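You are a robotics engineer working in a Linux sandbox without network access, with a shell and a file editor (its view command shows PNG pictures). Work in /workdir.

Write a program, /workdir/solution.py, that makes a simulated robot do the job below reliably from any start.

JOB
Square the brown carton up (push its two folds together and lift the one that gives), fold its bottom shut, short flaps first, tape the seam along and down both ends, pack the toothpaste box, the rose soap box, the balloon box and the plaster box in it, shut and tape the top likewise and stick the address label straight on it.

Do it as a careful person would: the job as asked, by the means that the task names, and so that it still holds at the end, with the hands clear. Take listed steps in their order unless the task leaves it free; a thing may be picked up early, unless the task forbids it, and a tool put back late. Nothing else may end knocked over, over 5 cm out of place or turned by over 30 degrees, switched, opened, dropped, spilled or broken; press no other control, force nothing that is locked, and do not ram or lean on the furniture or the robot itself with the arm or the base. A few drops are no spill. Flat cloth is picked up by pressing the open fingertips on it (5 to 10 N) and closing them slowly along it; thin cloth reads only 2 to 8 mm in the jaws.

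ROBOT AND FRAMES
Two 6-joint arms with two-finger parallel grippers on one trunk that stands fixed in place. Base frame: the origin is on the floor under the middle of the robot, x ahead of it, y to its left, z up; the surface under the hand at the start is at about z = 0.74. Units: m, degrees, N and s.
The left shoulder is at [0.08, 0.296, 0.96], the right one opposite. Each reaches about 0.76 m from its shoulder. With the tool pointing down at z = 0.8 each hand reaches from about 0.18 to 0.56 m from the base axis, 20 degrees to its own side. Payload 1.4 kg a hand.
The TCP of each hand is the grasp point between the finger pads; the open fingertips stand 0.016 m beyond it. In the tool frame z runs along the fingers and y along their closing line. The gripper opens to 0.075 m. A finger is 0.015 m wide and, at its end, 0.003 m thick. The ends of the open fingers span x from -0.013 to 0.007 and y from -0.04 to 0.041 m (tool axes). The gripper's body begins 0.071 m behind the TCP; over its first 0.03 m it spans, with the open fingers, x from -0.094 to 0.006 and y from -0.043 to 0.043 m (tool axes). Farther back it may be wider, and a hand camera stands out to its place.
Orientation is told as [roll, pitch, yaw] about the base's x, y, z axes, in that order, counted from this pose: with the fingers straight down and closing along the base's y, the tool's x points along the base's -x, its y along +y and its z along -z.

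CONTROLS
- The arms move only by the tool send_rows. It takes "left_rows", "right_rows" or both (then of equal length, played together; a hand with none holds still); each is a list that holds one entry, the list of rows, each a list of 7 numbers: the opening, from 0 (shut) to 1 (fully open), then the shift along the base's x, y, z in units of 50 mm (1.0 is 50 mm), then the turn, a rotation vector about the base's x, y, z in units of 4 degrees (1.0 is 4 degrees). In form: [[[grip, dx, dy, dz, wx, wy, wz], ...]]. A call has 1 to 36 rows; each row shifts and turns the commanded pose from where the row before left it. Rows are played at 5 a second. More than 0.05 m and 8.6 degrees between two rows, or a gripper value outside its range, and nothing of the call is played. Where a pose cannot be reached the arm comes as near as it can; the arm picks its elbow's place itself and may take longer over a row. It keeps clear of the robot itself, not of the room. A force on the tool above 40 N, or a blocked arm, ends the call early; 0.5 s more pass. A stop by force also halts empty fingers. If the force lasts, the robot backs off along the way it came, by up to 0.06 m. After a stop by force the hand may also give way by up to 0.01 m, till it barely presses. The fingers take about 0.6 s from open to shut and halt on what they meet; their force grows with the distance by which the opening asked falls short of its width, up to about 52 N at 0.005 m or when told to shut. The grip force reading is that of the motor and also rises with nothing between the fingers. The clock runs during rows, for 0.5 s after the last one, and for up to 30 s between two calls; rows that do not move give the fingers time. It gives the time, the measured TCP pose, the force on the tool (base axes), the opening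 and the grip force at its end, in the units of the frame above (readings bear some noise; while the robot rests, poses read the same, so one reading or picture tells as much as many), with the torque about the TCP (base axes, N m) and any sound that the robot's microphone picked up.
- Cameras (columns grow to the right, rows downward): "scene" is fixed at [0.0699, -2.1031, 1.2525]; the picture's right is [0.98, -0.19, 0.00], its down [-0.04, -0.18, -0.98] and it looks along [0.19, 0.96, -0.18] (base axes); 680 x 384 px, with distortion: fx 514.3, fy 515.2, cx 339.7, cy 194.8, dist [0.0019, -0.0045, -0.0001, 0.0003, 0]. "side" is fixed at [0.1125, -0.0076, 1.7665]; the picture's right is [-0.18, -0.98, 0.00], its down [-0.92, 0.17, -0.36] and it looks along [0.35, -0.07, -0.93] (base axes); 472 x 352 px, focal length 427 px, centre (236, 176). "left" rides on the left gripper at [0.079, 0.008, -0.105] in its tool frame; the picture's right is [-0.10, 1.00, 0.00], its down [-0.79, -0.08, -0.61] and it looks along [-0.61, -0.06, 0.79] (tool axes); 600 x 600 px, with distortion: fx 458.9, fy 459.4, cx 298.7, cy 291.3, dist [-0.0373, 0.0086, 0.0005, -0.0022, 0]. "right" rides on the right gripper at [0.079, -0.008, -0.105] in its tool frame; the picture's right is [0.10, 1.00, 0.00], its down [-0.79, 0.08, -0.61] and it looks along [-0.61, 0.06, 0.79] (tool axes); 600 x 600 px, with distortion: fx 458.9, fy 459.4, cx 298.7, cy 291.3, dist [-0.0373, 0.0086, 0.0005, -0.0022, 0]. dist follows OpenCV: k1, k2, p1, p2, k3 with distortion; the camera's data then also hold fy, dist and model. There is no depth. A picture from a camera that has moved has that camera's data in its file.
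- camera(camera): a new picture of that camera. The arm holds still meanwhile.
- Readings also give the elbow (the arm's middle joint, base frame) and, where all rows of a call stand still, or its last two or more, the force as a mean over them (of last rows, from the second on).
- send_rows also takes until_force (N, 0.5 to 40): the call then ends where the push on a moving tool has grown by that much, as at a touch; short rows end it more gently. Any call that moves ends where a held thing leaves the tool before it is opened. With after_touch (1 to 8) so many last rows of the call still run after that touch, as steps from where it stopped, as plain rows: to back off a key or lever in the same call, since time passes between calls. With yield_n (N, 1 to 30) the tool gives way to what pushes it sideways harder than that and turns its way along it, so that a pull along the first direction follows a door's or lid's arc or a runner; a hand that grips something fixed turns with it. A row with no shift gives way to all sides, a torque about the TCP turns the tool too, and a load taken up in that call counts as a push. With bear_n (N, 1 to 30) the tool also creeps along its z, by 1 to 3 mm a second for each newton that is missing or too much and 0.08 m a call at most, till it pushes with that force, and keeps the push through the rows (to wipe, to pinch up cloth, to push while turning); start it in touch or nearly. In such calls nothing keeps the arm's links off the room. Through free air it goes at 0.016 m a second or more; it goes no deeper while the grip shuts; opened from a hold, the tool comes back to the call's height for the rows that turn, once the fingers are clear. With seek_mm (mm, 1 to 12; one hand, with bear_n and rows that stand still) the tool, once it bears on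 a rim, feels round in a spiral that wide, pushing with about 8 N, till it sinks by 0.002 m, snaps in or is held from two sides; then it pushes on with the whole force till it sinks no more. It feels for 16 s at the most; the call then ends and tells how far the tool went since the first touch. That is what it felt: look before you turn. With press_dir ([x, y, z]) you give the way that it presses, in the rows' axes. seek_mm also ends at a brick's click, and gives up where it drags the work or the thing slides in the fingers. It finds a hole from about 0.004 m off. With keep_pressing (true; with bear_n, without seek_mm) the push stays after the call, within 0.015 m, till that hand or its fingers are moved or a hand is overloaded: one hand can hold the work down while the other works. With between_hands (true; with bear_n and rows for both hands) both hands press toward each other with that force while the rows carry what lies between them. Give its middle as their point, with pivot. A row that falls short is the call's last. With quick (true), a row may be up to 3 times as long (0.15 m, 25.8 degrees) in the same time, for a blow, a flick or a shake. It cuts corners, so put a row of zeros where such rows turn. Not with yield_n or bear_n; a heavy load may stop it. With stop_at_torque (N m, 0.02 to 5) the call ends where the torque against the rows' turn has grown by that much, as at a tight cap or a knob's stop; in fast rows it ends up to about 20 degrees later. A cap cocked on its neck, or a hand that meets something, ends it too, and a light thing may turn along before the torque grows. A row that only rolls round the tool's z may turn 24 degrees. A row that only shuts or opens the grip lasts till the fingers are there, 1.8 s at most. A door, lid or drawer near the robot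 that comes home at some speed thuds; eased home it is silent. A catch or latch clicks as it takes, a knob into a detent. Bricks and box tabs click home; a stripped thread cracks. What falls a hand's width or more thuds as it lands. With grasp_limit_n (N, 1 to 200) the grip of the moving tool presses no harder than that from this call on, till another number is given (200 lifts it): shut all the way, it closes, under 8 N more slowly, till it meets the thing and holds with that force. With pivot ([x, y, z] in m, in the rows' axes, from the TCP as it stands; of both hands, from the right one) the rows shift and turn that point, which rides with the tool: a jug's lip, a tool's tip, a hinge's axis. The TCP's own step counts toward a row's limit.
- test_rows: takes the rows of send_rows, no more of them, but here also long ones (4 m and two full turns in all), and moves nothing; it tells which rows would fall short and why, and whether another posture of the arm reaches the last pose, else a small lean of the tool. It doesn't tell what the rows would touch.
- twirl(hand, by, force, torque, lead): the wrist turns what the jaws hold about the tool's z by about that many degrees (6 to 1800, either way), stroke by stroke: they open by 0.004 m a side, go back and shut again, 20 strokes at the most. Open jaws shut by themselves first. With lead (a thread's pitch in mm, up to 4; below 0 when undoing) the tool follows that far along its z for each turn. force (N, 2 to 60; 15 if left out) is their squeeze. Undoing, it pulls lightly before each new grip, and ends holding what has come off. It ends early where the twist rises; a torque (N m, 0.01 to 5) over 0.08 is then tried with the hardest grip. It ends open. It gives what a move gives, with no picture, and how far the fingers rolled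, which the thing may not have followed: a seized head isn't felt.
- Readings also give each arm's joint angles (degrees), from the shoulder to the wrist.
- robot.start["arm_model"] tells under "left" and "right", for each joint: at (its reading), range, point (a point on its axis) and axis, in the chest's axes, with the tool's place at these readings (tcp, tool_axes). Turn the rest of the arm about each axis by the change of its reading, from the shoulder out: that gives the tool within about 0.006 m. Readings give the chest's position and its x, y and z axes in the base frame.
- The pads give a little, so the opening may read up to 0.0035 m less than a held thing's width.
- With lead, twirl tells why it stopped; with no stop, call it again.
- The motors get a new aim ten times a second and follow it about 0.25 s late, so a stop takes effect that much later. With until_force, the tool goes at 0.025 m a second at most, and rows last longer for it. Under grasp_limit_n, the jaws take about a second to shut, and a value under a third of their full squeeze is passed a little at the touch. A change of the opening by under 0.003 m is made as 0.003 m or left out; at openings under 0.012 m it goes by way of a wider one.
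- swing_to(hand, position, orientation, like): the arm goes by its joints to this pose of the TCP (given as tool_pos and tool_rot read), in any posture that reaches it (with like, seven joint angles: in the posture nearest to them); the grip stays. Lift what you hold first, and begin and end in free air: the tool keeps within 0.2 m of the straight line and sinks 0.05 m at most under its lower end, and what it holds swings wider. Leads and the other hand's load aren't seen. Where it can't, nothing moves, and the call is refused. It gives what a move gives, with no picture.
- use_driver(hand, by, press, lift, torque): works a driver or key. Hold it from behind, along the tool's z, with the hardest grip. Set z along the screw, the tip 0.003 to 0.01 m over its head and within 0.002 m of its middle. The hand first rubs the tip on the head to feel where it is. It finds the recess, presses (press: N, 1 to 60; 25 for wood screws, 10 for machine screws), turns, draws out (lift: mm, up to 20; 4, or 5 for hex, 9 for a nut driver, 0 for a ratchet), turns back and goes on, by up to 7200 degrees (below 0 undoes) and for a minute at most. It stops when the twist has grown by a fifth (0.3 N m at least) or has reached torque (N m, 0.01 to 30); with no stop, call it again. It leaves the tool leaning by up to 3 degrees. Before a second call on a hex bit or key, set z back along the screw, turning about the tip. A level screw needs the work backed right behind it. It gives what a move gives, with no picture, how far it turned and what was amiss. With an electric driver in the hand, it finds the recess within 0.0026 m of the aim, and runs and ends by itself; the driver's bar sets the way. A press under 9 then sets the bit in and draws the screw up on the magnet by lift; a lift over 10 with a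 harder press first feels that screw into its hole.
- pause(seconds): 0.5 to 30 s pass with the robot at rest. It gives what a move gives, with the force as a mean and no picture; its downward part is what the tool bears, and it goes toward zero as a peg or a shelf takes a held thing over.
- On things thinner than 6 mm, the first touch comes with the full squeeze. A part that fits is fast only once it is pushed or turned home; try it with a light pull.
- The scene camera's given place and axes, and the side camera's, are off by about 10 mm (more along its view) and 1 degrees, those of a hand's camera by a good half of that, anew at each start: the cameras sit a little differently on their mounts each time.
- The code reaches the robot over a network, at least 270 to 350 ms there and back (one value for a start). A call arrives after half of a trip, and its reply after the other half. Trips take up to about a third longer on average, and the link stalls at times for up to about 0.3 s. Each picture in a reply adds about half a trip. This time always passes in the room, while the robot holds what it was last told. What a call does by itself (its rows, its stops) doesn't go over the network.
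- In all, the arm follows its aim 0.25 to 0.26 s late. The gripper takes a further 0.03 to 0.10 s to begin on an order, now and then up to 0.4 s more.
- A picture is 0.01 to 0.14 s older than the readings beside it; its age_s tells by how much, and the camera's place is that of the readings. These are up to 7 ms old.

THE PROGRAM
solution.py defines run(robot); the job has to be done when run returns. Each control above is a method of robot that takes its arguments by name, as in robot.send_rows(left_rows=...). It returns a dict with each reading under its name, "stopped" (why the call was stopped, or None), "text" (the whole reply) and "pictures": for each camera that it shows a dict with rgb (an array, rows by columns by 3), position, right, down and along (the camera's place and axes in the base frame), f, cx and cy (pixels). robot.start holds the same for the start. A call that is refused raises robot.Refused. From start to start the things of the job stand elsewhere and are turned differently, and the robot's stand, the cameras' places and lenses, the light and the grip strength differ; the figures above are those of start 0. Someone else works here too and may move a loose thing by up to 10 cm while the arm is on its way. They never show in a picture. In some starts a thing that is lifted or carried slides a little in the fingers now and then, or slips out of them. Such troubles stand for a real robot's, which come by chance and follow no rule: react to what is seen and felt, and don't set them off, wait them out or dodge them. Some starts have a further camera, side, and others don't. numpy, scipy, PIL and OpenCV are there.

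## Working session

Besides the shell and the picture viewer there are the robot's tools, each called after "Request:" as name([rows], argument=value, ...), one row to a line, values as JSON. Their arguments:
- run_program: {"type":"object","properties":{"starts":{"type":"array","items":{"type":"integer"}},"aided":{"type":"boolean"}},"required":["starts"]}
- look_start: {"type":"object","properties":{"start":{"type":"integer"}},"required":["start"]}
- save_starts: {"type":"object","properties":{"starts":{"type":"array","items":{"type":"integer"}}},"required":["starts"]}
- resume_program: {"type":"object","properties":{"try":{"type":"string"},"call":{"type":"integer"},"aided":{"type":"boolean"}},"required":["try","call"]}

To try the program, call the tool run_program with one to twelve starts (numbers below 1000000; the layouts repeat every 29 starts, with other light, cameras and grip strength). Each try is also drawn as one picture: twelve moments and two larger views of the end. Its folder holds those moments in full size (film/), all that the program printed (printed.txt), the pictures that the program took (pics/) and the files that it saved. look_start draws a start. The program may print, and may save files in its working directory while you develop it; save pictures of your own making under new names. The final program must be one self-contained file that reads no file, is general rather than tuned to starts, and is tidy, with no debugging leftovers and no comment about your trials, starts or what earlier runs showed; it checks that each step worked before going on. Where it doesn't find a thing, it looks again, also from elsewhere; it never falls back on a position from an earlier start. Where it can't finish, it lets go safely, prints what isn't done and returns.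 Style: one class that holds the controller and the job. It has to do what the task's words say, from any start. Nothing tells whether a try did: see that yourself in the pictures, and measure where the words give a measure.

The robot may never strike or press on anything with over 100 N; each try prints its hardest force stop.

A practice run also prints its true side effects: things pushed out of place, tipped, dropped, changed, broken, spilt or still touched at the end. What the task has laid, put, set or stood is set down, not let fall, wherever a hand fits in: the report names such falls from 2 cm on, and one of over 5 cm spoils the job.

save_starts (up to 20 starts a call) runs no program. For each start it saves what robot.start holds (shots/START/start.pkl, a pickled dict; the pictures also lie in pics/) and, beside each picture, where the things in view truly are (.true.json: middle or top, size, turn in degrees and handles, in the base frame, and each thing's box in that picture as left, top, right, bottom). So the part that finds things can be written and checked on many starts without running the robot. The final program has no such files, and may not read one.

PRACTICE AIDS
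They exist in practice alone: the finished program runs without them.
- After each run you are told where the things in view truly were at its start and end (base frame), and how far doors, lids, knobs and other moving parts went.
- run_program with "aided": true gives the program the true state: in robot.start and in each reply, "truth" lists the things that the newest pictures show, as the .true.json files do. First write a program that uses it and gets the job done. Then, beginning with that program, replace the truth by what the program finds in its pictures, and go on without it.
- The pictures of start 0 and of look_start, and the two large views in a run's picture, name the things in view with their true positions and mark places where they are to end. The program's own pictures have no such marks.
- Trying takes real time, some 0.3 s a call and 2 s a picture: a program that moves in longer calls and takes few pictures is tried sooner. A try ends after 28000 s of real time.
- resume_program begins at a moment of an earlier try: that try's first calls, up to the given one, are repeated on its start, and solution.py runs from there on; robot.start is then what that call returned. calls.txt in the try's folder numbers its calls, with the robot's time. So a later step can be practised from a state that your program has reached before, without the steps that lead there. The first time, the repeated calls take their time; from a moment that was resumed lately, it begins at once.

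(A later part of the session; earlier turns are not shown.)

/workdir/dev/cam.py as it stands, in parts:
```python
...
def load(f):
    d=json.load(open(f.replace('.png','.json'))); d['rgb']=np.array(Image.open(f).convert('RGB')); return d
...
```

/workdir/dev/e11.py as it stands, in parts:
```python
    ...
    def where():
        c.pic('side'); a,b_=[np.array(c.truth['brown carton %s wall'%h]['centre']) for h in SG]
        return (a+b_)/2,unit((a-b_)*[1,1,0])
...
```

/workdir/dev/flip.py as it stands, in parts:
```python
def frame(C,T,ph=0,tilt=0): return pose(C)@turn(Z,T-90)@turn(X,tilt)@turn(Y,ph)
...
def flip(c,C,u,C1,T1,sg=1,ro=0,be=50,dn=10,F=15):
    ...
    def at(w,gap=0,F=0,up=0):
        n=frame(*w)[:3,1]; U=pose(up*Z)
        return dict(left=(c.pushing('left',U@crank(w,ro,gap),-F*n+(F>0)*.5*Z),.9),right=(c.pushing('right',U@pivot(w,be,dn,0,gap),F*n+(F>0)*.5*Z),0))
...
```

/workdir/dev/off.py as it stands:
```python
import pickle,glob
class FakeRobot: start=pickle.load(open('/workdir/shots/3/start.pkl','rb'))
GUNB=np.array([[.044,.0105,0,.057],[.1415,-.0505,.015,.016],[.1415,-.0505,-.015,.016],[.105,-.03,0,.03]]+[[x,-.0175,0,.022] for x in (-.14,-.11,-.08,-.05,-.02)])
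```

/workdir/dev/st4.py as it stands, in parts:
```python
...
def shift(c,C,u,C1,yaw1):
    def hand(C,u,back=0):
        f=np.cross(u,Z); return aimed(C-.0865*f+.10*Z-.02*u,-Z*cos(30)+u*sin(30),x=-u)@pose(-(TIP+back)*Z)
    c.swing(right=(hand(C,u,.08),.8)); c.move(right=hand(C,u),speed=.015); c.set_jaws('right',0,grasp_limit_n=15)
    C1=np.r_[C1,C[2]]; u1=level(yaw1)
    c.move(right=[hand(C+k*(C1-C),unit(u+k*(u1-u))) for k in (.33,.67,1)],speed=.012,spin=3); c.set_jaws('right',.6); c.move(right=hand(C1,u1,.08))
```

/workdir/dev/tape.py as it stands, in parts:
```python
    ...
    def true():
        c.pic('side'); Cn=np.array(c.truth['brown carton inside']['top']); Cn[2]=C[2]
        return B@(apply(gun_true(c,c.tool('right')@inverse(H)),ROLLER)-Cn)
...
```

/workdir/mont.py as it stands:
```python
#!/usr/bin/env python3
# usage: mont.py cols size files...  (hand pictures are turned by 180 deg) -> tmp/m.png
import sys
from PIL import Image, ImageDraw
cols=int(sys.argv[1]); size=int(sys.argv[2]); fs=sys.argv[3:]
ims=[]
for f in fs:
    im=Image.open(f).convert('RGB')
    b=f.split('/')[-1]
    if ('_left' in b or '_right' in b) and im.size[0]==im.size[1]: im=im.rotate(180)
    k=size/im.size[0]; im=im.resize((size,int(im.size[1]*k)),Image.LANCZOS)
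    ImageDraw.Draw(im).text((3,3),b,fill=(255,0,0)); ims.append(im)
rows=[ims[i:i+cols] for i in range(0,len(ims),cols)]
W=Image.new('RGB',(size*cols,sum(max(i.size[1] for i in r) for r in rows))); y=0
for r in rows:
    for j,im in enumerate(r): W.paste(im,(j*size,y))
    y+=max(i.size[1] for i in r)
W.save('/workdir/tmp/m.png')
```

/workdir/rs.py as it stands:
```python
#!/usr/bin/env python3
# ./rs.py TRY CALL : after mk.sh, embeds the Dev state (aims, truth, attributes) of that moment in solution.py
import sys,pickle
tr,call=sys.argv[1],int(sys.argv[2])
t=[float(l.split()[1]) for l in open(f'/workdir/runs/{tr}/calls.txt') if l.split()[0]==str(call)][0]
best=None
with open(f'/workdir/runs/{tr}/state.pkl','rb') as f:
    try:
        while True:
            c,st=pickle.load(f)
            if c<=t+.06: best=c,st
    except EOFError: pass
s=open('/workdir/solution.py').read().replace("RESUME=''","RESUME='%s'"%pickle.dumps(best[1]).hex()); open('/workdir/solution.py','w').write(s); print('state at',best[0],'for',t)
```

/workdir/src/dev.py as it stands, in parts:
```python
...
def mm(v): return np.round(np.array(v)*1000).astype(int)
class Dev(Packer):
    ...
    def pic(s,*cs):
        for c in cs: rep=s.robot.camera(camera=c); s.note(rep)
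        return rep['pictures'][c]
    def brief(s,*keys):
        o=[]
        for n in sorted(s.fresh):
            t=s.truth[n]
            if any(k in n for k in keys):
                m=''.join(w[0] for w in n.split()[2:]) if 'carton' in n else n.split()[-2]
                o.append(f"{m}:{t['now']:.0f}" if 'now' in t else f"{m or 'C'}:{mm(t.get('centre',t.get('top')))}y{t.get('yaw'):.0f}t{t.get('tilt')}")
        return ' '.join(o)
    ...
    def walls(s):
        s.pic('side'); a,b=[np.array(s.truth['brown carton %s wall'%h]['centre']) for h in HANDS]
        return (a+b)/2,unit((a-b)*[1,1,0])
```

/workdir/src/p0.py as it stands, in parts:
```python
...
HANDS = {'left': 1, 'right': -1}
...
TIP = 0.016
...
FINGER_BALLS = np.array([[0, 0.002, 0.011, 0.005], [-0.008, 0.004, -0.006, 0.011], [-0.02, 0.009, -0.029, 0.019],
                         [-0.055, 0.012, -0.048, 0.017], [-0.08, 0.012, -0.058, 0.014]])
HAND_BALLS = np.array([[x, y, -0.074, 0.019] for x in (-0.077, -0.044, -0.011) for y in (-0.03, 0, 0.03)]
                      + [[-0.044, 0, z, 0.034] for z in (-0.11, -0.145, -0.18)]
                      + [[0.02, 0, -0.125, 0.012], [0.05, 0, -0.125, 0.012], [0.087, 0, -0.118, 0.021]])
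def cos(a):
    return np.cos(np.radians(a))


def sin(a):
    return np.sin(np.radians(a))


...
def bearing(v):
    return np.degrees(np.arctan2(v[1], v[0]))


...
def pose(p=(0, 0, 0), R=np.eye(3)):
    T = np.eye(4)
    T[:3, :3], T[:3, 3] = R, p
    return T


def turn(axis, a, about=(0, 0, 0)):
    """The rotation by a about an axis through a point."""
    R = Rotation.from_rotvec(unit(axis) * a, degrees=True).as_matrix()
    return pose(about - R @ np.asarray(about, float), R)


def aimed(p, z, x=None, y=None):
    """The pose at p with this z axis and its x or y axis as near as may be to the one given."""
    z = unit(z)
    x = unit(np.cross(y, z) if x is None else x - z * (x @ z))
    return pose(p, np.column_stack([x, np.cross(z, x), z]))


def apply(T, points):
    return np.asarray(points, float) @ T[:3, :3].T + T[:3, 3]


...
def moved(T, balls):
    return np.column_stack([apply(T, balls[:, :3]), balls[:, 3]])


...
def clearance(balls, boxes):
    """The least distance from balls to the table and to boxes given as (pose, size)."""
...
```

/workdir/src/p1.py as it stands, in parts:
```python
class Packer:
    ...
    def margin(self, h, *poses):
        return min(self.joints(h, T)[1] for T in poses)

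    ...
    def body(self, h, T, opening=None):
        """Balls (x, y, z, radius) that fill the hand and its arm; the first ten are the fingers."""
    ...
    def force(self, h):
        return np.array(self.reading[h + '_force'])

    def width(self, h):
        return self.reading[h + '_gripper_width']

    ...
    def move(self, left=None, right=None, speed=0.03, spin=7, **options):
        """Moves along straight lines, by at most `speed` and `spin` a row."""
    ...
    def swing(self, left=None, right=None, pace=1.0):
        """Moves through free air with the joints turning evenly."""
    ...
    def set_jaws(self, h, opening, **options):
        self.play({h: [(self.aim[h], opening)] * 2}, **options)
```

View /workdir/runs/054_start3/film.png

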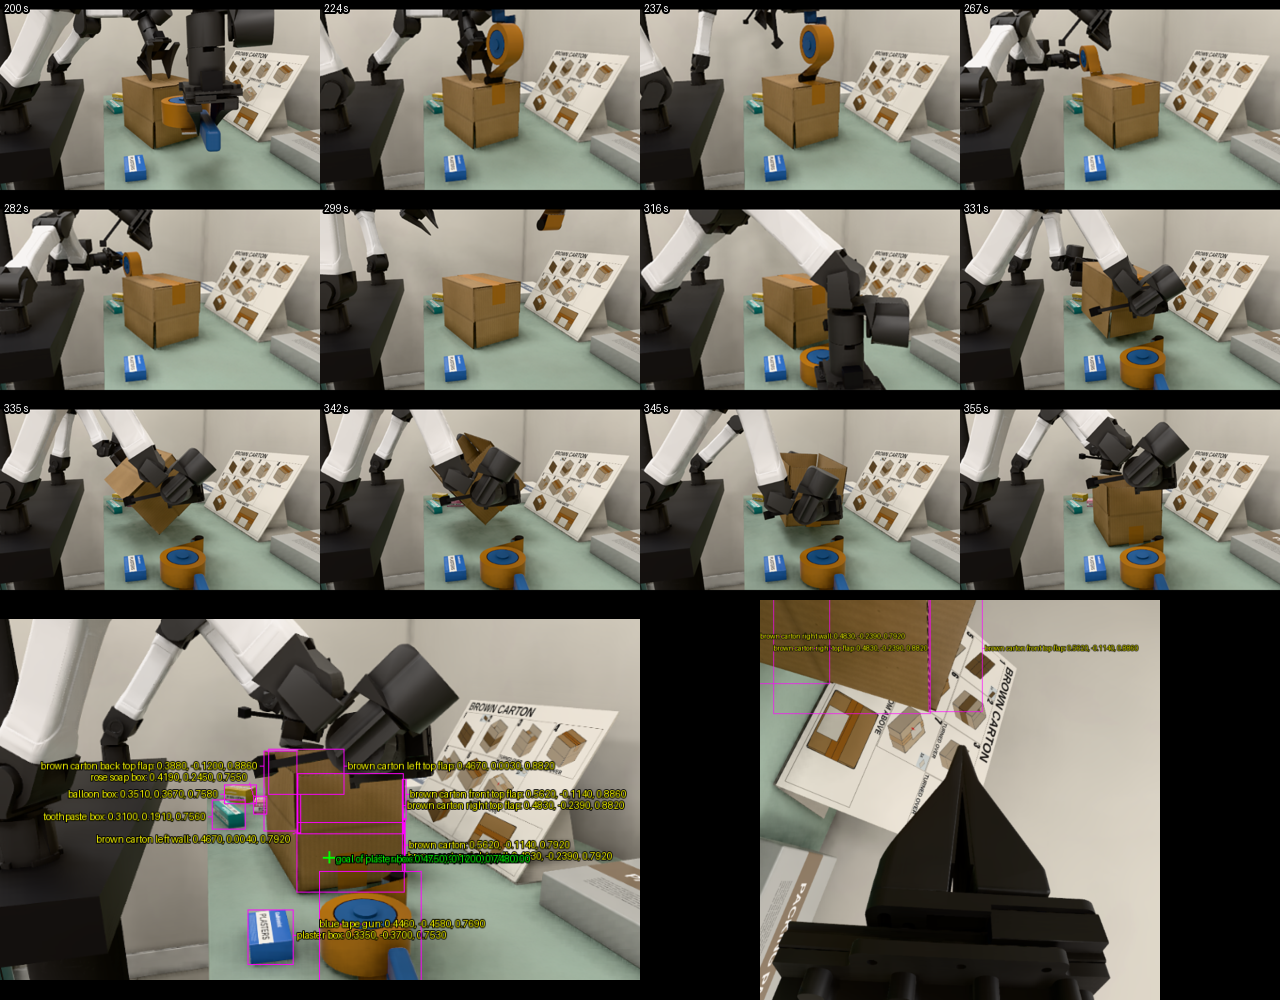

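```bash
cd /workdir && ./mont.py 2 640 runs/054_start3/pics/233_side.png runs/054_start3/pics/236_side.png; python3 - <<'E'
import json,glob
d=json.load(open(glob.glob('/workdir/shots/3/pics/*side*.true.json')[0])); print(d.keys())
for t in d['things']:
    if 'carton' not in t['name']: print({k:v for k,v in t.items() if k!='box'})
E
```

```text
dict_keys(['time_s', 'things'])
{'name': 'toothpaste box', 'centre': [0.31, 0.191, 0.756], 'size': [0.135, 0.038, 0.032], 'yaw': 104.0, 'tilt': 0, 'foot_top_z': [0.74, 0.772]}
{'name': 'rose soap box', 'centre': [0.419, 0.245, 0.755], 'size': [0.082, 0.054, 0.03], 'yaw': 168.0, 'tilt': 0, 'foot_top_z': [0.74, 0.77]}
{'name': 'balloon box', 'centre': [0.351, 0.367, 0.758], 'size': [0.072, 0.048, 0.036], 'yaw': 138.0, 'tilt': 0, 'foot_top_z': [0.74, 0.776]}
{'name': 'plaster box', 'centre': [0.335, -0.37, 0.753], 'size': [0.078, 0.05, 0.026], 'yaw': -93.0, 'tilt': 0, 'foot_top_z': [0.74, 0.766]}
{'name': 'address label', 'centre': [0.535, 0.24, 0.815], 'size': [0.076, 0.114, 0.0], 'yaw': -90.0, 'tilt': 0, 'foot_top_z': [0.814, 0.816]}
{'name': 'blue tape gun', 'centre': [0.484, -0.441, 0.769], 'size': [0.307, 0.125, 0.058], 'yaw': 10.0, 'tilt': 0, 'foot_top_z': [0.74, 0.798], 'handles': [[0.395, -0.474, 0.769]]}
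```

View /workdir/tmp/m.png

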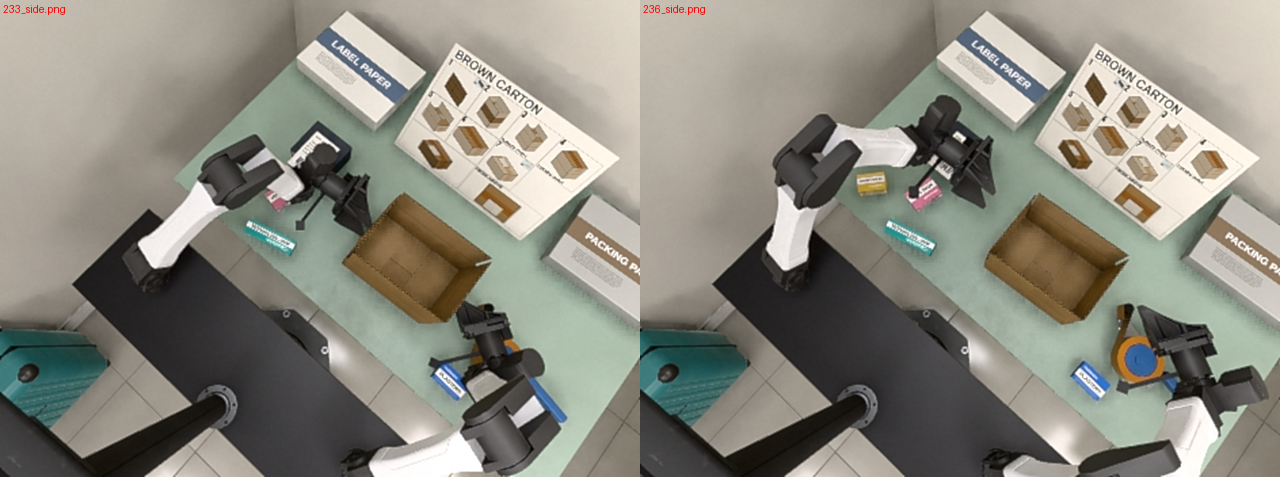

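```bash
cd /workdir && cat runs/043_start3/printed.txt | cut -c1-200; grep -l "shift(c" dev/e*.py; cat dev/e2[0-3].py | cut -c1-220 | head -40
```

```text
  !! 97s reach right -11 [ 386 -196 1059] [ 10  20  63  99  60 -93]
[ 0.453 -0.109  0.876] 100.85010462979737
shorts l tip[470 -25 897] F[ 2 -3  3] w0 r tip[ 500 -182  895] F[0 2 4] w1 bbf:0 fbf:-1 i:[ 453 -105  921]y-79tNone lbf:130 rbf:124
turned l tip[469 -35 918] F[ 0 -2  1] w0 r tip[ 453 -150 1055] F[-1 -1 -1] w1 bbf:0 fbf:-1 i:[ 453 -105  921]y-79tNone lbf:106 rbf:66
bridge l tip[469 -35 918] F[-1 -2  2] w0 r tip[435 -59 914] F[-2 -2  3] w1 bbf:0 fbf:-1 lbf:106 rbf:103
fork l tip[522  -5 984] F[-3  0 -1] w49 r tip[435 -58 914] F[2 0 4] w1 bbf:0 fbf:-1 lbf:100 rbf:103
lean l tip[480 -15 965] F[1 1 8] w3 r tip[435 -58 914] F[1 0 3] w1 bbf:46 fbf:-1 lbf:100 rbf:102
out l tip[480 -15 964] F[-1  2  7] w3 r tip[353 -78 995] F[-2 -1 -1] w1 bbf:46 fbf:1 i:[ 452 -106  921]y-78tNone lbf:85 rbf:89
far1 l tip[465 -16 963] F[4 0 7] w33 r tip[359 -69 994] F[-4 -2  0] w0 bbf:48 fbf:9 i:[ 446 -104  921]y-80tNone lbf:86 rbf:89
near l tip[454 -20 961] F[3 0 6] w33 r tip[ 424 -124  927] F[0 4 6] w0 bbf:54 fbf:90 i:[ 452 -123  921]y-74tNone lbf:90 rbf:90
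far l tip[439 -20 929] F[ 0  0 14] w56 r tip[ 424 -125  927] F[-1  4  6] w0 bbf:89 fbf:90 i:[ 452 -123  921]y-74tNone lbf:90 rbf:90
held l tip[439 -20 929] F[-1  1 14] w56 r tip[ 442 -194 1011] F[0 0 1] w1 bbf:90 fbf:90 i:[ 454 -123  921]y-74tNone lbf:90 rbf:90
gun not seen
tape:[ 450 -459  908]y75t3 [ 446 -453  919]
dev/e20.py
def run(robot):
    c=Dev(robot); C,u=c.walls(); shift(c,C,u,(.455,-.11),103)
    C,u=c.walls(); print(C,bearing(u)); close(c,C,u); fetch(c)
def run(robot):
    c=Dev(robot); H=grasp(0,1); c.load['right']=(4.7,apply(inverse(H),[.02,0,0]))
    C,u=c.walls(); C[2]=.929; T=bearing(u); f=np.cross(u,Z); print(C,T)
    def G(e,dz,g,F=(0,0),s=0):
        P=gun(C+s*f,T,e,dz,g); return c.pushing('right',P@H,F[0]*u-F[1]*Z,apply(P,ROLLER))
    def rep(tag,*cs):
        P=c.tool('right')@inverse(H); r=apply(P,ROLLER)-C; c.pic('side',*cs)
        print(tag,'e,f,z',mm([r@u,r@f,r[2]]),'g',round(np.degrees(np.arctan2(P[:3,0]@u,-P[2,0]))),np.round(c.force('right')),mm(P[:3,3]),c.brief('gun','inside','front bottom','back bottom'),[n for n in c.fresh if 'tape' 
        return r@u,r[2]
    c.swing(right=G(-.19,.04,5),pace=.7); c.move(right=G(-.15,.04,5)); rep('hover','scene','left'); print(c.truth['blue tape gun'])
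    c.move(right=[G(-.17,.02,5),G(-.165,-.06,5)]); rep('air','scene')
    c.move(right=[G(-.135,-.06,5),G(-.135,-.06,5,(3,0))],speed=.005); rep('press','scene')
    c.move(right=[G(-.135,-.06,5,(3,-3)),G(-.135,-.01,0,(3,-4))],speed=.005); rep('edge','scene')
    c.move(right=[G(-.131,.002,-5,(4,1)),G(-.123,.004,-10,(5,5)),G(-.09,.004,-20,(5,8))],speed=.005); rep('top','scene','left')
    c.move(right=G(-.03,.004,-25,(5,10)),speed=.006); rep('mid','scene','left')
def run(robot):
    c=Dev(robot); C,u=c.walls(); C[2]=.929; G,rep,f=tp(c,C,u); c.C,c.u=C,u
    c.swing(right=G(-.19,.04,5),pace=.7); c.move(right=G(-.15,.04,5)); rep('hover','left')
    c.move(right=[G(-.17,.02,5),G(-.165,-.06,5)]); rep('air')
    c.move(right=[G(-.135,-.06,5),G(-.135,-.06,5,(6,0))],speed=.005); rep('press','scene')
    c.move(right=[G(-.135,-.04,5,(6,-1))],speed=.005); rep('up','scene')
    c.move(right=[G(-.135,-.015,0,(5,-3))],speed=.005); rep('edge','scene')
    c.move(right=[G(-.131,.002,-5,(4,1)),G(-.123,.004,-10,(4,5)),G(-.09,.004,-20,(4,8))],speed=.005); rep('top','scene')
    c.move(right=G(.0,.004,-25,(4,12)),speed=.006); rep('mid','scene','left')
    c.move(left=pose(.06*u+.04*Z)@c.tool('left'),speed=.01); rep('off','scene','left')
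    c.swing(left=look(c,'left',C+.1*u,-u*.9-.4*Z+.25*f,.33)); rep('away','left')
    c.move(right=G(.05,.004,-25,(4,15)),speed=.006); rep('on','left')
    c.move(right=G(.10,.004,-25,(4,15)),speed=.006); rep('on','left')
def run(robot):
    c=Dev(robot); C,u=c.walls(); C[2]=.929
    c.move(left=[hold(c,C,u,.10,.02,lam=55),hold(c,C,u,.10,.08,lam=45)],speed=.015); C,u=c.walls(); C[2]=.929; print(c.brief('bottom flap'))
    c.move(left=[hold(c,C,u,-.03,.08),hold(c,C,u,-.03,.05)]); c.move(left=[hold(c,C,u,-.03,.035,6),hold(c,C,u,-.03,0,15),hold(c,C,u,-.03,0,22)],speed=.008)
    C,u=c.walls(); C[2]=.929; G,rep,f=tp(c,C,u); c.C,c.u=C,u; print(c.at('left'),c.brief('bottom flap'))
    c.swing(right=G(-.19,.04,5),pace=.7); c.move(right=G(-.15,.04,5)); rep('hover','left')
    c.move(right=[G(-.17,.02,5),G(-.165,-.06,5)]); rep('air')
    c.move(right=[G(-.135,-.06,5),G(-.135,-.06,5,(6,0))],speed=.005); e0,_=rep('press','scene')
    for z in np.arange(-.02,.05,.008):
```

```bash
cd /workdir && cat > tmp/s12.py <<'E'
exec(''.join(open(f).read() for f in ('src/p0.py','src/p1.py','dev/off.py')))
c=Packer(FakeRobot)
def hand(T,w):
    f=FINGER_BALLS+(0,w/2,0,0); return moved(T,np.vstack([f,f*(1,-1,1,1),HAND_BALLS]))
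def room(B):
    z=B[:,2]; lim=np.where(z[:,None]<.10,[.116,.081],[.119,.084]); d=(lim-np.abs(B[:,:2])).min(1)
    over=np.maximum(z-.188,0); d=np.where(over>0,np.hypot(np.maximum(d,0),over) if 0 else np.hypot(d,over),d)
    return (d-B[:,3]).min(), (z-B[:,3])[[2,3,4,7,8,9]].min()
# tip at (u,v), height .03 ; best over yaw, alpha, roll
for psi in (0,15,30,45):
  print('psi',psi)
  for v in (-.05,-.035,-.02,0,.02,.035,.05):
    o=[]
    for u in (-.06,-.045,-.03,0,.03,.045,.06):
        best=max((room(hand(pose([u,v,.03])@turn(Z,psi)@turn(X,ro)@turn(Y,al)@aimed([0,0,0],-Z,x=X)@pose(-TIP*Z),.058))[0],al,ro) for al in range(-25,26,5) for ro in (-15,-8,0,8,15))
        o.append('%4.0f(%3d,%3d)'%(best[0]*1000,best[1],best[2]))
    print('%6.3f'%v,' '.join(o))
E
python3 tmp/s12.py
```

```text
psi 0
-0.050  -12( 25,-15)  -12( 25,-15)  -12( 25,-15)  -12( 10,-15)  -14( -5,-15)  -14(-10,-15)  -15(-15,-15)
-0.035    3( 25,-15)    3( 25,-15)    3( 15,-15)    2(  0,-15)    1(-10,-15)    0(-15,-15)   -1(-20,-15)
-0.020    4( 25,  0)   10( 20, -8)    9( 15, -8)   15( -5,-15)   15(-15,-15)   14(-20,-15)   13(-25,-15)
 0.000    4( 25,  0)   10( 20,  8)    9( 15,  8)   15( -5,  0)   19(-15,  0)   17(-20,  8)   16(-25,  0)
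 0.020    4( 25, 15)   10( 20,  8)    9( 15,  8)   15( -5, 15)   15(-15, 15)   14(-20, 15)   13(-25, 15)
 0.035    3( 25, 15)    3( 25, 15)    3( 15, 15)    2(  0, 15)    1(-10, 15)    0(-15, 15)   -1(-20, 15)
 0.050  -12( 25, 15)  -12( 25, 15)  -12( 25, 15)  -12( 10, 15)  -14( -5, 15)  -14(-10, 15)  -15(-15, 15)
psi 15
-0.050  -12( 25,-15)  -11( 25,-15)  -11( 25,-15)  -13( 15,-15)  -19(  5,-15)  -22(  0,-15)  -25( -5,-15)
-0.035   -9( 25, -8)    3( 25,-15)    3( 20,-15)    0( 10,-15)   -7(  0,-15)  -10( -5,-15)  -15(-10,-15)
-0.020   -5( 25,  0)    6( 25, -8)   10( 20,-15)   11(  5,-15)    5( -5,-15)   -0(-10,-15)   -4(-15,-15)
 0.000   -2( 25,  8)   10( 25,  0)    8( 15,  0)   12(  0, -8)   12(-15,-15)   13(-20,-15)   13(-20,-15)
 0.020    2( 25, 15)    9( 25,  8)    9( 15,  8)   14( -5,  8)   16(-20,  8)   16(-25,  8)   15(-25,  0)
 0.035    2( 25, 15)    5( 20, 15)    7( 10, 15)    8( -5, 15)    9(-20, 15)    9(-25, 15)    6(-25, 15)
 0.050  -10( 20, 15)   -8( 10, 15)   -8(  0, 15)   -6(-15, 15)   -6(-20, 15)   -6(-20, 15)   -6(-25, 15)
psi 30
-0.050  -24( 25,-15)  -12( 25,-15)  -12( 25,-15)  -12( 25,-15)  -23( 15,-15)  -28( 10,-15)  -33(  5,-15)
-0.035  -18( 25, -8)   -9( 25,-15)    3( 25,-15)   -3( 20,-15)  -13( 10,-15)  -18(  5,-15)  -23(  0,-15)
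-0.020  -11( 25,  0)   -3( 25, -8)    5( 25, -8)    2( 10,-15)   -3(  5,-15)   -8(  0,-15)  -12( -5,-15)
 0.000   -4( 25,  8)    2( 25,  8)    4( 15,  0)    3(  0, -8)    2(  0, -8)   -1(-10,-15)   -1(-10,-15)
 0.020   -5( 20, 15)    2( 15, 15)    6( 15, 15)    6( -5,  0)    6(-20, -8)    6(-20, -8)    6(-20, -8)
 0.035  -13( 15, 15)   -6( 10, 15)    2(  5, 15)   10( -5, 15)   13(-15,  8)   13(-25,  0)   13(-25,  0)
 0.050  -21( 10, 15)  -13(  5, 15)   -5(  0, 15)    2(-15, 15)    2(-25, 15)    2(-25, 15)    1(-25,  8)
psi 45
-0.050  -28( 25, -8)  -19( 25,-15)  -19( 25,-15)  -19( 25,-15)  -19( 25,-15)  -26( 20,-15)  -32( 15,-15)
-0.035  -23( 25, -8)  -13( 25, -8)  -11( 20,-15)  -11( 20,-15)  -11( 20,-15)  -17( 15,-15)  -24( 10,-15)
-0.020  -13( 25,  0)  -13( 25,  0)  -11( 15, -8)  -11( 15, -8)  -11( 15, -8)  -15(  5,-15)  -15(  5,-15)
 0.000  -11( 20, 15)  -10( 15,  8)  -10( 15,  8)  -10( 15,  8)  -11(  5,  0)  -12(  0, -8)  -12(  0, -8)
 0.020  -14( 10, 15)   -8(  5, 15)   -6(  0,  8)   -6(  0,  8)   -7(  0,  8)   -7(-10,  0)   -7(-10,  0)
 0.035  -20(  5, 15)  -11(  0, 15)   -2( -5, 15)    2(-20,  0)    2(-20,  0)    2(-20,  0)    2(-20,  0)
 0.050  -26(  0, 15)  -17( -5, 15)  -10(-10, 15)    4(-15, 15)    4(-15, 15)    3(-20,  8)   -2(-25,  8)
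```

```bash
cd /workdir && cat > dev/pack.py <<'E'
SIZES={'toothpaste box':(.135,.038,.032),'rose soap box':(.082,.054,.03),'balloon box':(.072,.048,.036),'plaster box':(.078,.05,.026)}
SPOTS={'toothpaste box':('left',-.034,0,0),'rose soap box':('left',.024,.058,0),'balloon box':('left',.022,-.034,0),'plaster box':('right',0,0,.034)}
def open_boxes(K):
    return [(K@pose((x*.0845,0,.043)),(.007,.247,.19)) for x in (-1,1)]+[(K@pose((0,y*.1195,.043)),(.176,.007,.186)) for y in (-1,1)]
def boxpose(c,n):
    t=c.truth[n]; return pose(t['centre'])@turn(Z,t['yaw'])
def obstacles(c,skip=()):
    L=c.truth['address label']; o=[(pose([.05,0,.8]),(.2,.8,.18)),(pose(L['centre'])@turn(Z,L['yaw'])@pose((0,.025,-.04)),(.115,.15,.08))]
    return o+[(boxpose(c,n),SIZES[n]) for n in SIZES if n not in skip]
def plan_pack(c,n,K,done,verbose=True):
    h,v,e,z=SPOTS[n]; l,w,t=SIZES[n]; B=boxpose(c,n); op=(w+.009)/.075; walls=open_boxes(K); obs=obstacles(c,done+[n])+walls
    def grip(al,off): return turn(Y,al,(off,0,t/2-.019))@aimed((off,0,t/2-.019),-Z,x=X)@pose(-TIP*Z)
    res=[]
    for al in range(-45,26,5):
        for off in (-.015,0,.015):
            H=grip(al,off); picks=[B@turn(Z,r)@H for r in (0,180)]
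            pk=max((min(c.margin(h,P,pose(.06*Z)@P)/1000,clearance(c.body(h,P,min(1,op+.2))[2:],obs)),i) for i,P in enumerate(picks))
            if pk[0]<-.005: continue
            for ro in (0,7,14):
                for nod in (-20,-10,0,10,20):
                    ro_=-ro*np.sign(v); S=K@pose((v,e,-.044+z+t/2+w/2*sin(ro)+l/2*sin(abs(nod))))@turn(Y,-ro_)@turn(Z,90*HANDS[h])@turn(Y,nod)
                    P=S@H; m=c.margin(h,P,pose(.15*Z)@P)
                    if m<0: continue
                    cl=clearance(c.body(h,P,op)[2:],walls)
                    res.append((min(pk[0]+.004,m/500,cl,.012)-.0002*abs(nod)-.0001*ro-.1*abs(off),pk[0],m,cl,al,off,ro,nod,picks[pk[1]],P))
    r=max(res,key=lambda r:r[0])
    if verbose: print(n,'pick %.0f reach %.0f cl %.0f'%(r[1]*1000,r[2],r[3]*1000),r[4:8])
    return h,r[-2],r[-1],op
def pack(c,C,u):
    K=frame(C,bearing(u)); done=[]
    for n in SIZES:
        h,A,P,op=plan_pack(c,n,K,done); up=lambda z,T: pose(z*Z)@T; hi=lambda T: up(.975-apply(T,TIP*Z)[2],T)
        c.swing(**{h:(hi(A),min(1,op+.25))}); c.move(**{h:up(.04,A)}); c.move(**{h:A},speed=.012); c.set_jaws(h,0,grasp_limit_n=9); w=c.width(h)
        c.move(**{h:hi(A)}); c.swing(**{h:hi(P)}); c.pic('side',h); f0=c.force(h)
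        c.move(**{h:up(.03,P)},speed=.015); c.move(**{h:up(.003,P)},speed=.008); c.pic('side'); print(n,'%.0f'%(w*1000),c.at(h),mm(apply(P,TIP*Z)),np.round(f0),c.brief(n,'inside'))
        c.set_jaws(h,op); c.move(**{h:hi(P)},speed=.02); c.swing(**{h:pose((.33,.3*HANDS[h],1.02),np.diag([-1,1,-1]))}); c.pic('side'); print('   ',c.brief(n,'inside')); done.append(n)
E
cat > tmp/s13.py <<'E'
exec(''.join(open(f).read() for f in ('src/p0.py','src/p1.py','dev/off.py','dev/flip.py','dev/pack.py')))
import json,time
c=Packer(FakeRobot); c.truth={t['name']:t for t in json.load(open(glob.glob('/workdir/shots/3/pics/*side*.true.json')[0]))['things']}
for x,y,T in ((.40,-.03,90),(.43,-.03,75),(.44,-.06,60),(.44,.02,90)):
    print(x,y,T); K=frame(np.array([x,y,.792]),T); done=[]; t=time.time()
    for n in SIZES:
        try: plan_pack(c,n,K,done)
        except ValueError: print(n,'none')
        done.append(n)
    print(time.time()-t)
E
python3 tmp/s13.py
```

```text
0.4 -0.03 90
toothpaste box pick 9 reach 8 cl -6 (5, 0, 0, 0)
rose soap box pick 6 reach 28 cl -3 (15, 0, 0, 10)
balloon box pick 29 reach 9 cl 1 (20, 0, 0, 0)
plaster box pick 19 reach 2 cl 12 (5, -0.015, 0, 0)
0.7455644607543945
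0.43 -0.03 75
toothpaste box pick -5 reach 3 cl -6 (5, 0, 0, 0)
rose soap box pick 6 reach 7 cl -9 (15, 0, 0, 10)
balloon box pick 29 reach 2 cl -4 (25, -0.015, 0, 10)
plaster box pick 19 reach 2 cl 1 (10, -0.015, 0, 0)
0.7184114456176758
0.44 -0.06 60
toothpaste box pick 25 reach 3 cl -6 (20, 0.015, 0, 0)
rose soap box none
balloon box none
plaster box pick 19 reach 6 cl 1 (10, -0.015, 0, 0)
0.6741218566894531
0.44 0.02 90
toothpaste box pick -1 reach 2 cl -5 (0, 0, 0, 0)
rose soap box pick 6 reach 22 cl -4 (15, 0, 0, 10)
balloon box pick 29 reach 7 cl -0 (20, 0, 0, 0)
plaster box pick 19 reach 11 cl -6 (20, 0.015, 0, 0)
0.6532773971557617
```

Request:
save_starts(starts=[1000,2001,3002,4003,50004,60005,700006,800007])

```text
shots/1000: start.pkl, pics/000_scene.true.json, pics/000_right.true.json, pics/000_left.true.json, pics/000_side.true.json
shots/2001: start.pkl, pics/000_scene.true.json, pics/000_right.true.json, pics/000_left.true.json, pics/000_side.true.json
shots/3002: start.pkl, pics/000_scene.true.json, pics/000_right.true.json, pics/000_left.true.json, pics/000_side.true.json
shots/4003: start.pkl, pics/000_scene.true.json, pics/000_right.true.json, pics/000_left.true.json, pics/000_side.true.json
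shots/50004: start.pkl, pics/000_scene.true.json, pics/000_right.true.json, pics/000_left.true.json, pics/000_side.true.json
shots/60005: start.pkl, pics/000_scene.true.json, pics/000_right.true.json, pics/000_left.true.json, pics/000_side.true.json
shots/700006: start.pkl, pics/000_scene.true.json, pics/000_right.true.json, pics/000_left.true.json, pics/000_side.true.json
shots/800007: start.pkl, pics/000_scene.true.json, pics/000_right.true.json, pics/000_left.true.json, pics/000_side.true.json
```

```bash
cd /workdir && sed -i 's/turn(Y,-ro_)/turn(Y,ro_)/; s/for al in range(-45,26,5)/for al in range(-25,46,5)/' dev/pack.py && python3 tmp/s13.py
```

```text
0.4 -0.03 90
toothpaste box pick 3 reach 0 cl 1 (10, -0.015, 7, 0)
rose soap box pick 3 reach 20 cl -1 (5, 0.015, 7, 0)
balloon box pick 29 reach 27 cl 10 (15, 0, 14, 0)
plaster box pick 19 reach 2 cl 12 (5, -0.015, 0, 0)
1.1608641147613525
0.43 -0.03 75
toothpaste box pick -5 reach 3 cl -6 (5, 0, 0, 0)
rose soap box pick 3 reach 12 cl -1 (5, 0.015, 7, 0)
balloon box pick 29 reach 22 cl 10 (15, 0, 14, 0)
plaster box pick 19 reach 2 cl 1 (10, -0.015, 0, 0)
1.0114288330078125
0.44 -0.06 60
toothpaste box pick 24 reach 11 cl -8 (40, 0, 0, 0)
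rose soap box pick 3 reach 16 cl -1 (5, 0.015, 14, 0)
balloon box pick 29 reach 12 cl 9 (25, -0.015, 14, 0)
plaster box pick 19 reach 6 cl 1 (10, -0.015, 0, 0)
1.4624700546264648
0.44 0.02 90
toothpaste box pick -1 reach 2 cl -5 (0, 0, 0, 0)
rose soap box pick 3 reach 19 cl -1 (5, 0.015, 7, 0)
balloon box pick 29 reach 29 cl 10 (15, 0, 14, 0)
plaster box pick 18 reach 37 cl -6 (40, 0, 0, 0)
1.0589723587036133
```

```bash
cd /workdir && python3 - <<'E'
import json,glob,pickle,numpy as np
T={}
for s in range(29):
    d={}
    for f in glob.glob(f'/workdir/shots/{s}/pics/*.true.json')+glob.glob(f'/workdir/shots/{s+29}/pics/*.true.json'):
        for t in json.load(open(f))['things']: d[t['name']]=t
    T[s]=d
names=set(n for d in T.values() for n in d); print({n:sum(n in d for d in T.values()) for n in names if 'carton' not in n})
for s,d in T.items():
    if 'label feeder' in d:
        f,l=d['label feeder'],d['address label']; a=np.radians(l['yaw']); v=np.array(f['centre'])-l['centre']
        print(s,f['size'],f['yaw'],l['yaw'],np.round([v[0]*np.cos(a)+v[1]*np.sin(a),-v[0]*np.sin(a)+v[1]*np.cos(a),v[2]],3))
pickle.dump(T,open('tmp/layouts.pkl','wb'))
E
ls start0/pics; python3 -c "
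import pickle; s=pickle.load(open('/workdir/shots/3/start.pkl','rb')); print(s.keys()); print(s['text'][:1500])"
```

```text
{'blue tape gun': 5, 'balloon box': 29, 'label feeder': 11, 'toothpaste box': 29, 'address label': 29, 'plaster box': 29, 'rose soap box': 29}
0 [0.12, 0.118, 0.075] -59.0 -59.0 [-0.     0.027 -0.038]
5 [0.12, 0.118, 0.075] -62.0 -62.0 [ 0.     0.026 -0.038]
6 [0.12, 0.118, 0.075] -90.0 -90.0 [ 0.     0.026 -0.038]
12 [0.12, 0.118, 0.075] -104.0 -104.0 [ 0.001  0.027 -0.038]
14 [0.12, 0.118, 0.075] -97.0 -97.0 [-0.001  0.026 -0.038]
15 [0.12, 0.118, 0.075] -71.0 -71.0 [-0.001  0.026 -0.038]
16 [0.12, 0.118, 0.075] -77.0 -77.0 [ 0.     0.027 -0.038]
17 [0.12, 0.118, 0.075] -82.0 -82.0 [-0.     0.026 -0.038]
18 [0.12, 0.118, 0.075] -94.0 -94.0 [-0.001  0.026 -0.038]
20 [0.12, 0.118, 0.075] -56.0 -56.0 [-0.     0.027 -0.038]
21 [0.12, 0.118, 0.075] -124.0 -124.0 [-0.001  0.026 -0.038]
000_left.json
000_left.png
000_right.json
000_right.png
000_scene.json
000_scene.png
000_side.json
000_side.png
dict_keys(['stopped', 'text', 'clock', 'left_tool_pos', 'left_tool_rot', 'left_force', 'left_wrist_torque', 'left_gripper_width', 'left_finger_force', 'left_joint angles', 'left_elbow', 'right_tool_pos', 'right_tool_rot', 'right_force', 'right_wrist_torque', 'right_gripper_width', 'right_finger_force', 'right_joint angles', 'right_elbow', 'chest position', 'chest axes', 'pictures', 'arm_model'])
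clock: 0.0
left_tool_pos: [0.2371, 0.4925, 0.9564]
left_tool_rot: [0.5, 0.0, 0.2]
left_force: [0.0, -0.4, 0.9]
left_wrist_torque: [0.04, -0.01, -0.01]
left_gripper_width: 0.075
left_finger_force: 0.1
left_joint angles: [-40.9, 4.6, 0.0, 105.2, 69.9, 90.4, -40.7]
left_elbow: [0.0908, 0.3269, 1.223]
right_tool_pos: [0.2811, -0.4308, 0.9562]
right_tool_rot: [-0.5, -0.2, -0.2]
right_force: [0.0, 0.2, 0.7]
right_wrist_torque: [-0.01, -0.03, -0.02]
right_gripper_width: 0.075
right_finger_force: 0.1
right_joint angles: [-26.1, 5.1, 0.0, 104.6, 69.9, 90.4, -25.9]
right_elbow: [0.0989, -0.3189, 1.2229]
chest position: [-0.0002, -0.0, 0.9601]
chest axes: [[1.0, -0.0004, 0.0], [0.0004, 1.0, 0.0], [0.0, 0.0, 1.0]]
```

```bash
cd /workdir && python3 - <<'E'
s=open('dev/pack.py').read()
s=s.replace("pose((0,.025,-.04)),(.115,.15,.08))]","pose((0,.0265,-.038)),(.12,.118,.075)),(pose(L['centre'])@turn(Z,L['yaw']),(.076,.114,.002))]")
s=s.replace("('left',-.034,0,0)","('left',.034,-.005,0)").replace("('left',.024,.058,0)","('left',-.024,.046,0)").replace("('left',.022,-.034,0)","('left',-.022,-.05,0)").replace("(-.015,0,.015)","(-.018,0,.018)")
open('dev/pack.py','w').write(s)
E
python3 tmp/s13.py; cat > dev/e31.py <<'E'
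def run(robot):
    c=Dev(robot); c.swing(left=pose((.33,.3,1.02),np.diag([-1,1,-1]))); c.move(right=pose(.08*Z)@c.aim['right'])
    C,u=c.walls(); shift(c,C,u,(.40,-.03),90); c.swing(right=pose((.33,-.3,1.02),np.diag([-1,1,-1])))
    C,u=c.walls(); print(mm(C),bearing(u)); pack(c,C,u)
E
./mk.sh dev/g.py dev/t.py dev/tape.py dev/flip.py dev/st4.py dev/pack.py dev/e31.py && ./rs.py 054_start3 192
```

```text
0.4 -0.03 90
toothpaste box pick 9 reach 9 cl 9 (-10, -0.018, 14, 20)
rose soap box pick 2 reach 25 cl -4 (15, 0, 0, 0)
balloon box pick 29 reach 18 cl 9 (25, 0, 7, 0)
plaster box pick 19 reach 9 cl 4 (10, -0.018, 0, 0)
1.041761875152588
0.43 -0.03 75
toothpaste box pick 11 reach 6 cl 7 (20, -0.018, 14, -10)
rose soap box pick 2 reach 15 cl -4 (15, 0, 0, 0)
balloon box pick 29 reach 10 cl 8 (25, -0.018, 7, 10)
plaster box pick 19 reach 0 cl 4 (10, -0.018, 0, 0)
0.9530007839202881
0.44 -0.06 60
toothpaste box pick 25 reach 8 cl -4 (20, 0.018, 14, 0)
rose soap box pick 3 reach 1 cl -4 (25, -0.018, 0, 0)
balloon box pick 27 reach 15 cl 2 (45, -0.018, 0, 0)
plaster box pick 19 reach 5 cl 4 (10, -0.018, 0, 0)
0.7677857875823975
0.44 0.02 90
toothpaste box pick 5 reach 5 cl 7 (-10, 0, 14, 10)
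rose soap box pick 2 reach 23 cl -4 (15, 0, 0, 0)
balloon box pick 29 reach 14 cl 9 (25, 0, 7, 0)
plaster box pick 19 reach 25 cl -3 (30, 0.018, 0, 0)
1.0188355445861816
state at 354.2 for 354.2
```

Request:
resume_program(try="054_start3", call=192, aided=true)

```text
start 3: the program ran to its end; ended at 503 s after 71 calls; force stops 1, the hardest at 41 N; side effects: none; picture: runs/056_start3/film.png
truly, at the start (base frame, m): toothpaste box middle [0.31, 0.191, 0.756], turned 104.0 degrees; brown carton inside top [0.405, -0.005, 0.828], turned -90.0 degrees; rose soap box middle [0.419, 0.245, 0.755], turned 168.0 degrees; balloon box middle [0.351, 0.367, 0.758], turned 138.0 degrees; plaster box middle [0.335, -0.37, 0.753], turned -93.0 degrees; address label middle [0.535, 0.24, 0.815], turned -90.0 degrees; blue tape gun middle [0.484, -0.441, 0.769], turned 10.0 degrees; brown carton right bottom flap middle [0.36, -0.21, 0.745], turned to -0.0 degrees (shut 90.0, open 0.0); brown carton back bottom flap middle [0.356, -0.175, 0.752], turned to 0.0 degrees (shut 90.0, open 0.0); brown carton right wall middle [0.45, -0.21, 0.745], turned to 2.0 degrees (shut 90.0, open 0.0); brown carton back wall middle [0.45, -0.175, 0.752], turned to 178.0 degrees (shut 90.0, open 0.0); brown carton right top flap middle [0.54, -0.21, 0.745], turned to -0.0 degrees (shut 90.0, open 0.0); brown carton back top flap middle [0.544, -0.175, 0.752], turned to 0.0 degrees (shut 90.0, open 0.0)
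truly, at the end (base frame, m): brown carton middle [0.495, -0.03, 0.792], turned -89.0 degrees; toothpaste box middle [0.442, -0.032, 0.763], turned 92.0 degrees; rose soap box middle [0.389, 0.05, 0.762], turned 89.0 degrees; balloon box middle [0.376, -0.079, 0.765], turned 90.0 degrees; plaster box middle [0.402, -0.027, 0.795], turned 90.0 degrees; address label middle [0.535, 0.24, 0.815], turned -90.0 degrees; brown carton right top flap middle [0.411, -0.151, 0.882], turned to 0.0 degrees (shut 90.0, open 0.0); brown carton left top flap middle [0.406, 0.093, 0.882], turned to -0.5 degrees (shut 90.0, open 0.0); brown carton right wall middle [0.411, -0.151, 0.792], turned to 92.0 degrees (shut 90.0, open 0.0); brown carton back top flap middle [0.32, -0.028, 0.886], turned to -1.5 degrees (shut 90.0, open 0.0); blue tape gun middle [0.443, -0.464, 0.769], turned 79.0 degrees; brown carton left wall middle [0.406, 0.093, 0.792], turned to 92.0 degrees (shut 90.0, open 0.0); brown carton front top flap middle [0.496, -0.03, 0.886], turned to -0.6 degrees (shut 90.0, open 0.0); brown carton right bottom flap middle [0.411, -0.108, 0.746], turned to 89.9 degrees (shut 90.0, open 0.0); label feeder middle [0.561, 0.24, 0.777], turned -90.0 degrees; brown carton back wall middle [0.322, -0.028, 0.792], turned to 88.0 degrees (shut 90.0, open 0.0)
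truly, parts that move: brown carton right bottom flap turns from 90 (shut) to 0 (open) degrees: -0 at the start, -0 to 90 on the way, 89.9 at the end; brown carton back bottom flap turns from 90 (shut) to 0 (open) degrees: 0 at the start, 0 to 90.3 on the way, 90.2 at the end; brown carton right wall turns from 90 (shut) to 0 (open) degrees: 2 at the start, 2 to 92 on the way, 92 at the end; brown carton back wall turns from 90 (shut) to 0 (open) degrees: 178 at the start, 88 to 178 on the way, 88 at the end; brown carton right top flap turns from 90 (shut) to 0 (open) degrees: -0 at the start, -0 to -0 on the way, 0 at the end; brown carton back top flap turns from 90 (shut) to 0 (open) degrees: 0 at the start, -2.2 to 1 on the way, -1.5 at the end; brown carton left bottom flap turns from 90 (shut) to 0 (open) degrees: 90 at the start, 89.9 to 90 on the way, 89.9 at the end; brown carton left wall turns from 90 (shut) to 0 (open) degrees: 92 at the start, 92 to 92 on the way, 92 at the end
[402 -32 792] 88.35671934550723
toothpaste box pick 3 reach 19 cl 7 (10, -0.018, 14, 0)
toothpaste box 38 l tip[435 -58 772] F[-1  3  1] w38 [437 -56 766] [ 2. -2.  1.] i:[403 -36 748]y-92tNone toothpaste:[434 -37 769]y89t14
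  !! 404s reach left -21 [433 -53 990] [ 48  59  14  90  93 -45]
    i:[403 -36 748]y-92tNone toothpaste:[437 -38 763]y90t0
rose soap box pick 2 reach 25 cl -4 (15, 0, 0, 0)
   STOP 432s stopped in row 4 (left hand): the force on the tool passed its limit at 41 N (the readings are from after the 
rose soap box 54 l tip[389  50 791] F[-1 -2 16] w54 [380  15 759] [ 1. -2. -0.] i:[409 -32 751]y-89tNone soap:[388  50 790]y91t8
    i:[409 -32 748]y-89tNone soap:[389  50 762]y89t0
balloon box pick 29 reach 16 cl 9 (25, 0, 7, 0)
balloon box 47 l tip[379 -82 774] F[ 0  0 -1] w47 [379 -81 768] [-3.  2. -2.] balloon:[378 -79 772]y90t6
  !! 464s reach left -20 [381 -75 989] [ 45  59  14  94  68 -42]
    balloon:[376 -79 765]y90t0 i:[409 -32 748]y-89tNone
plaster box pick 19 reach 8 cl 4 (10, -0.018, 0, 0)
plaster box 51 r tip[404 -13 794] F[0 0 0] w51 [403 -14 789] [1. 1. 0.] plaster:[400 -28 799]y90t6
  !! 496s reach right -3 [403 -17 991] [ 41  47  35  91  83 -47]
    plaster:[402 -27 795]y90t4
```

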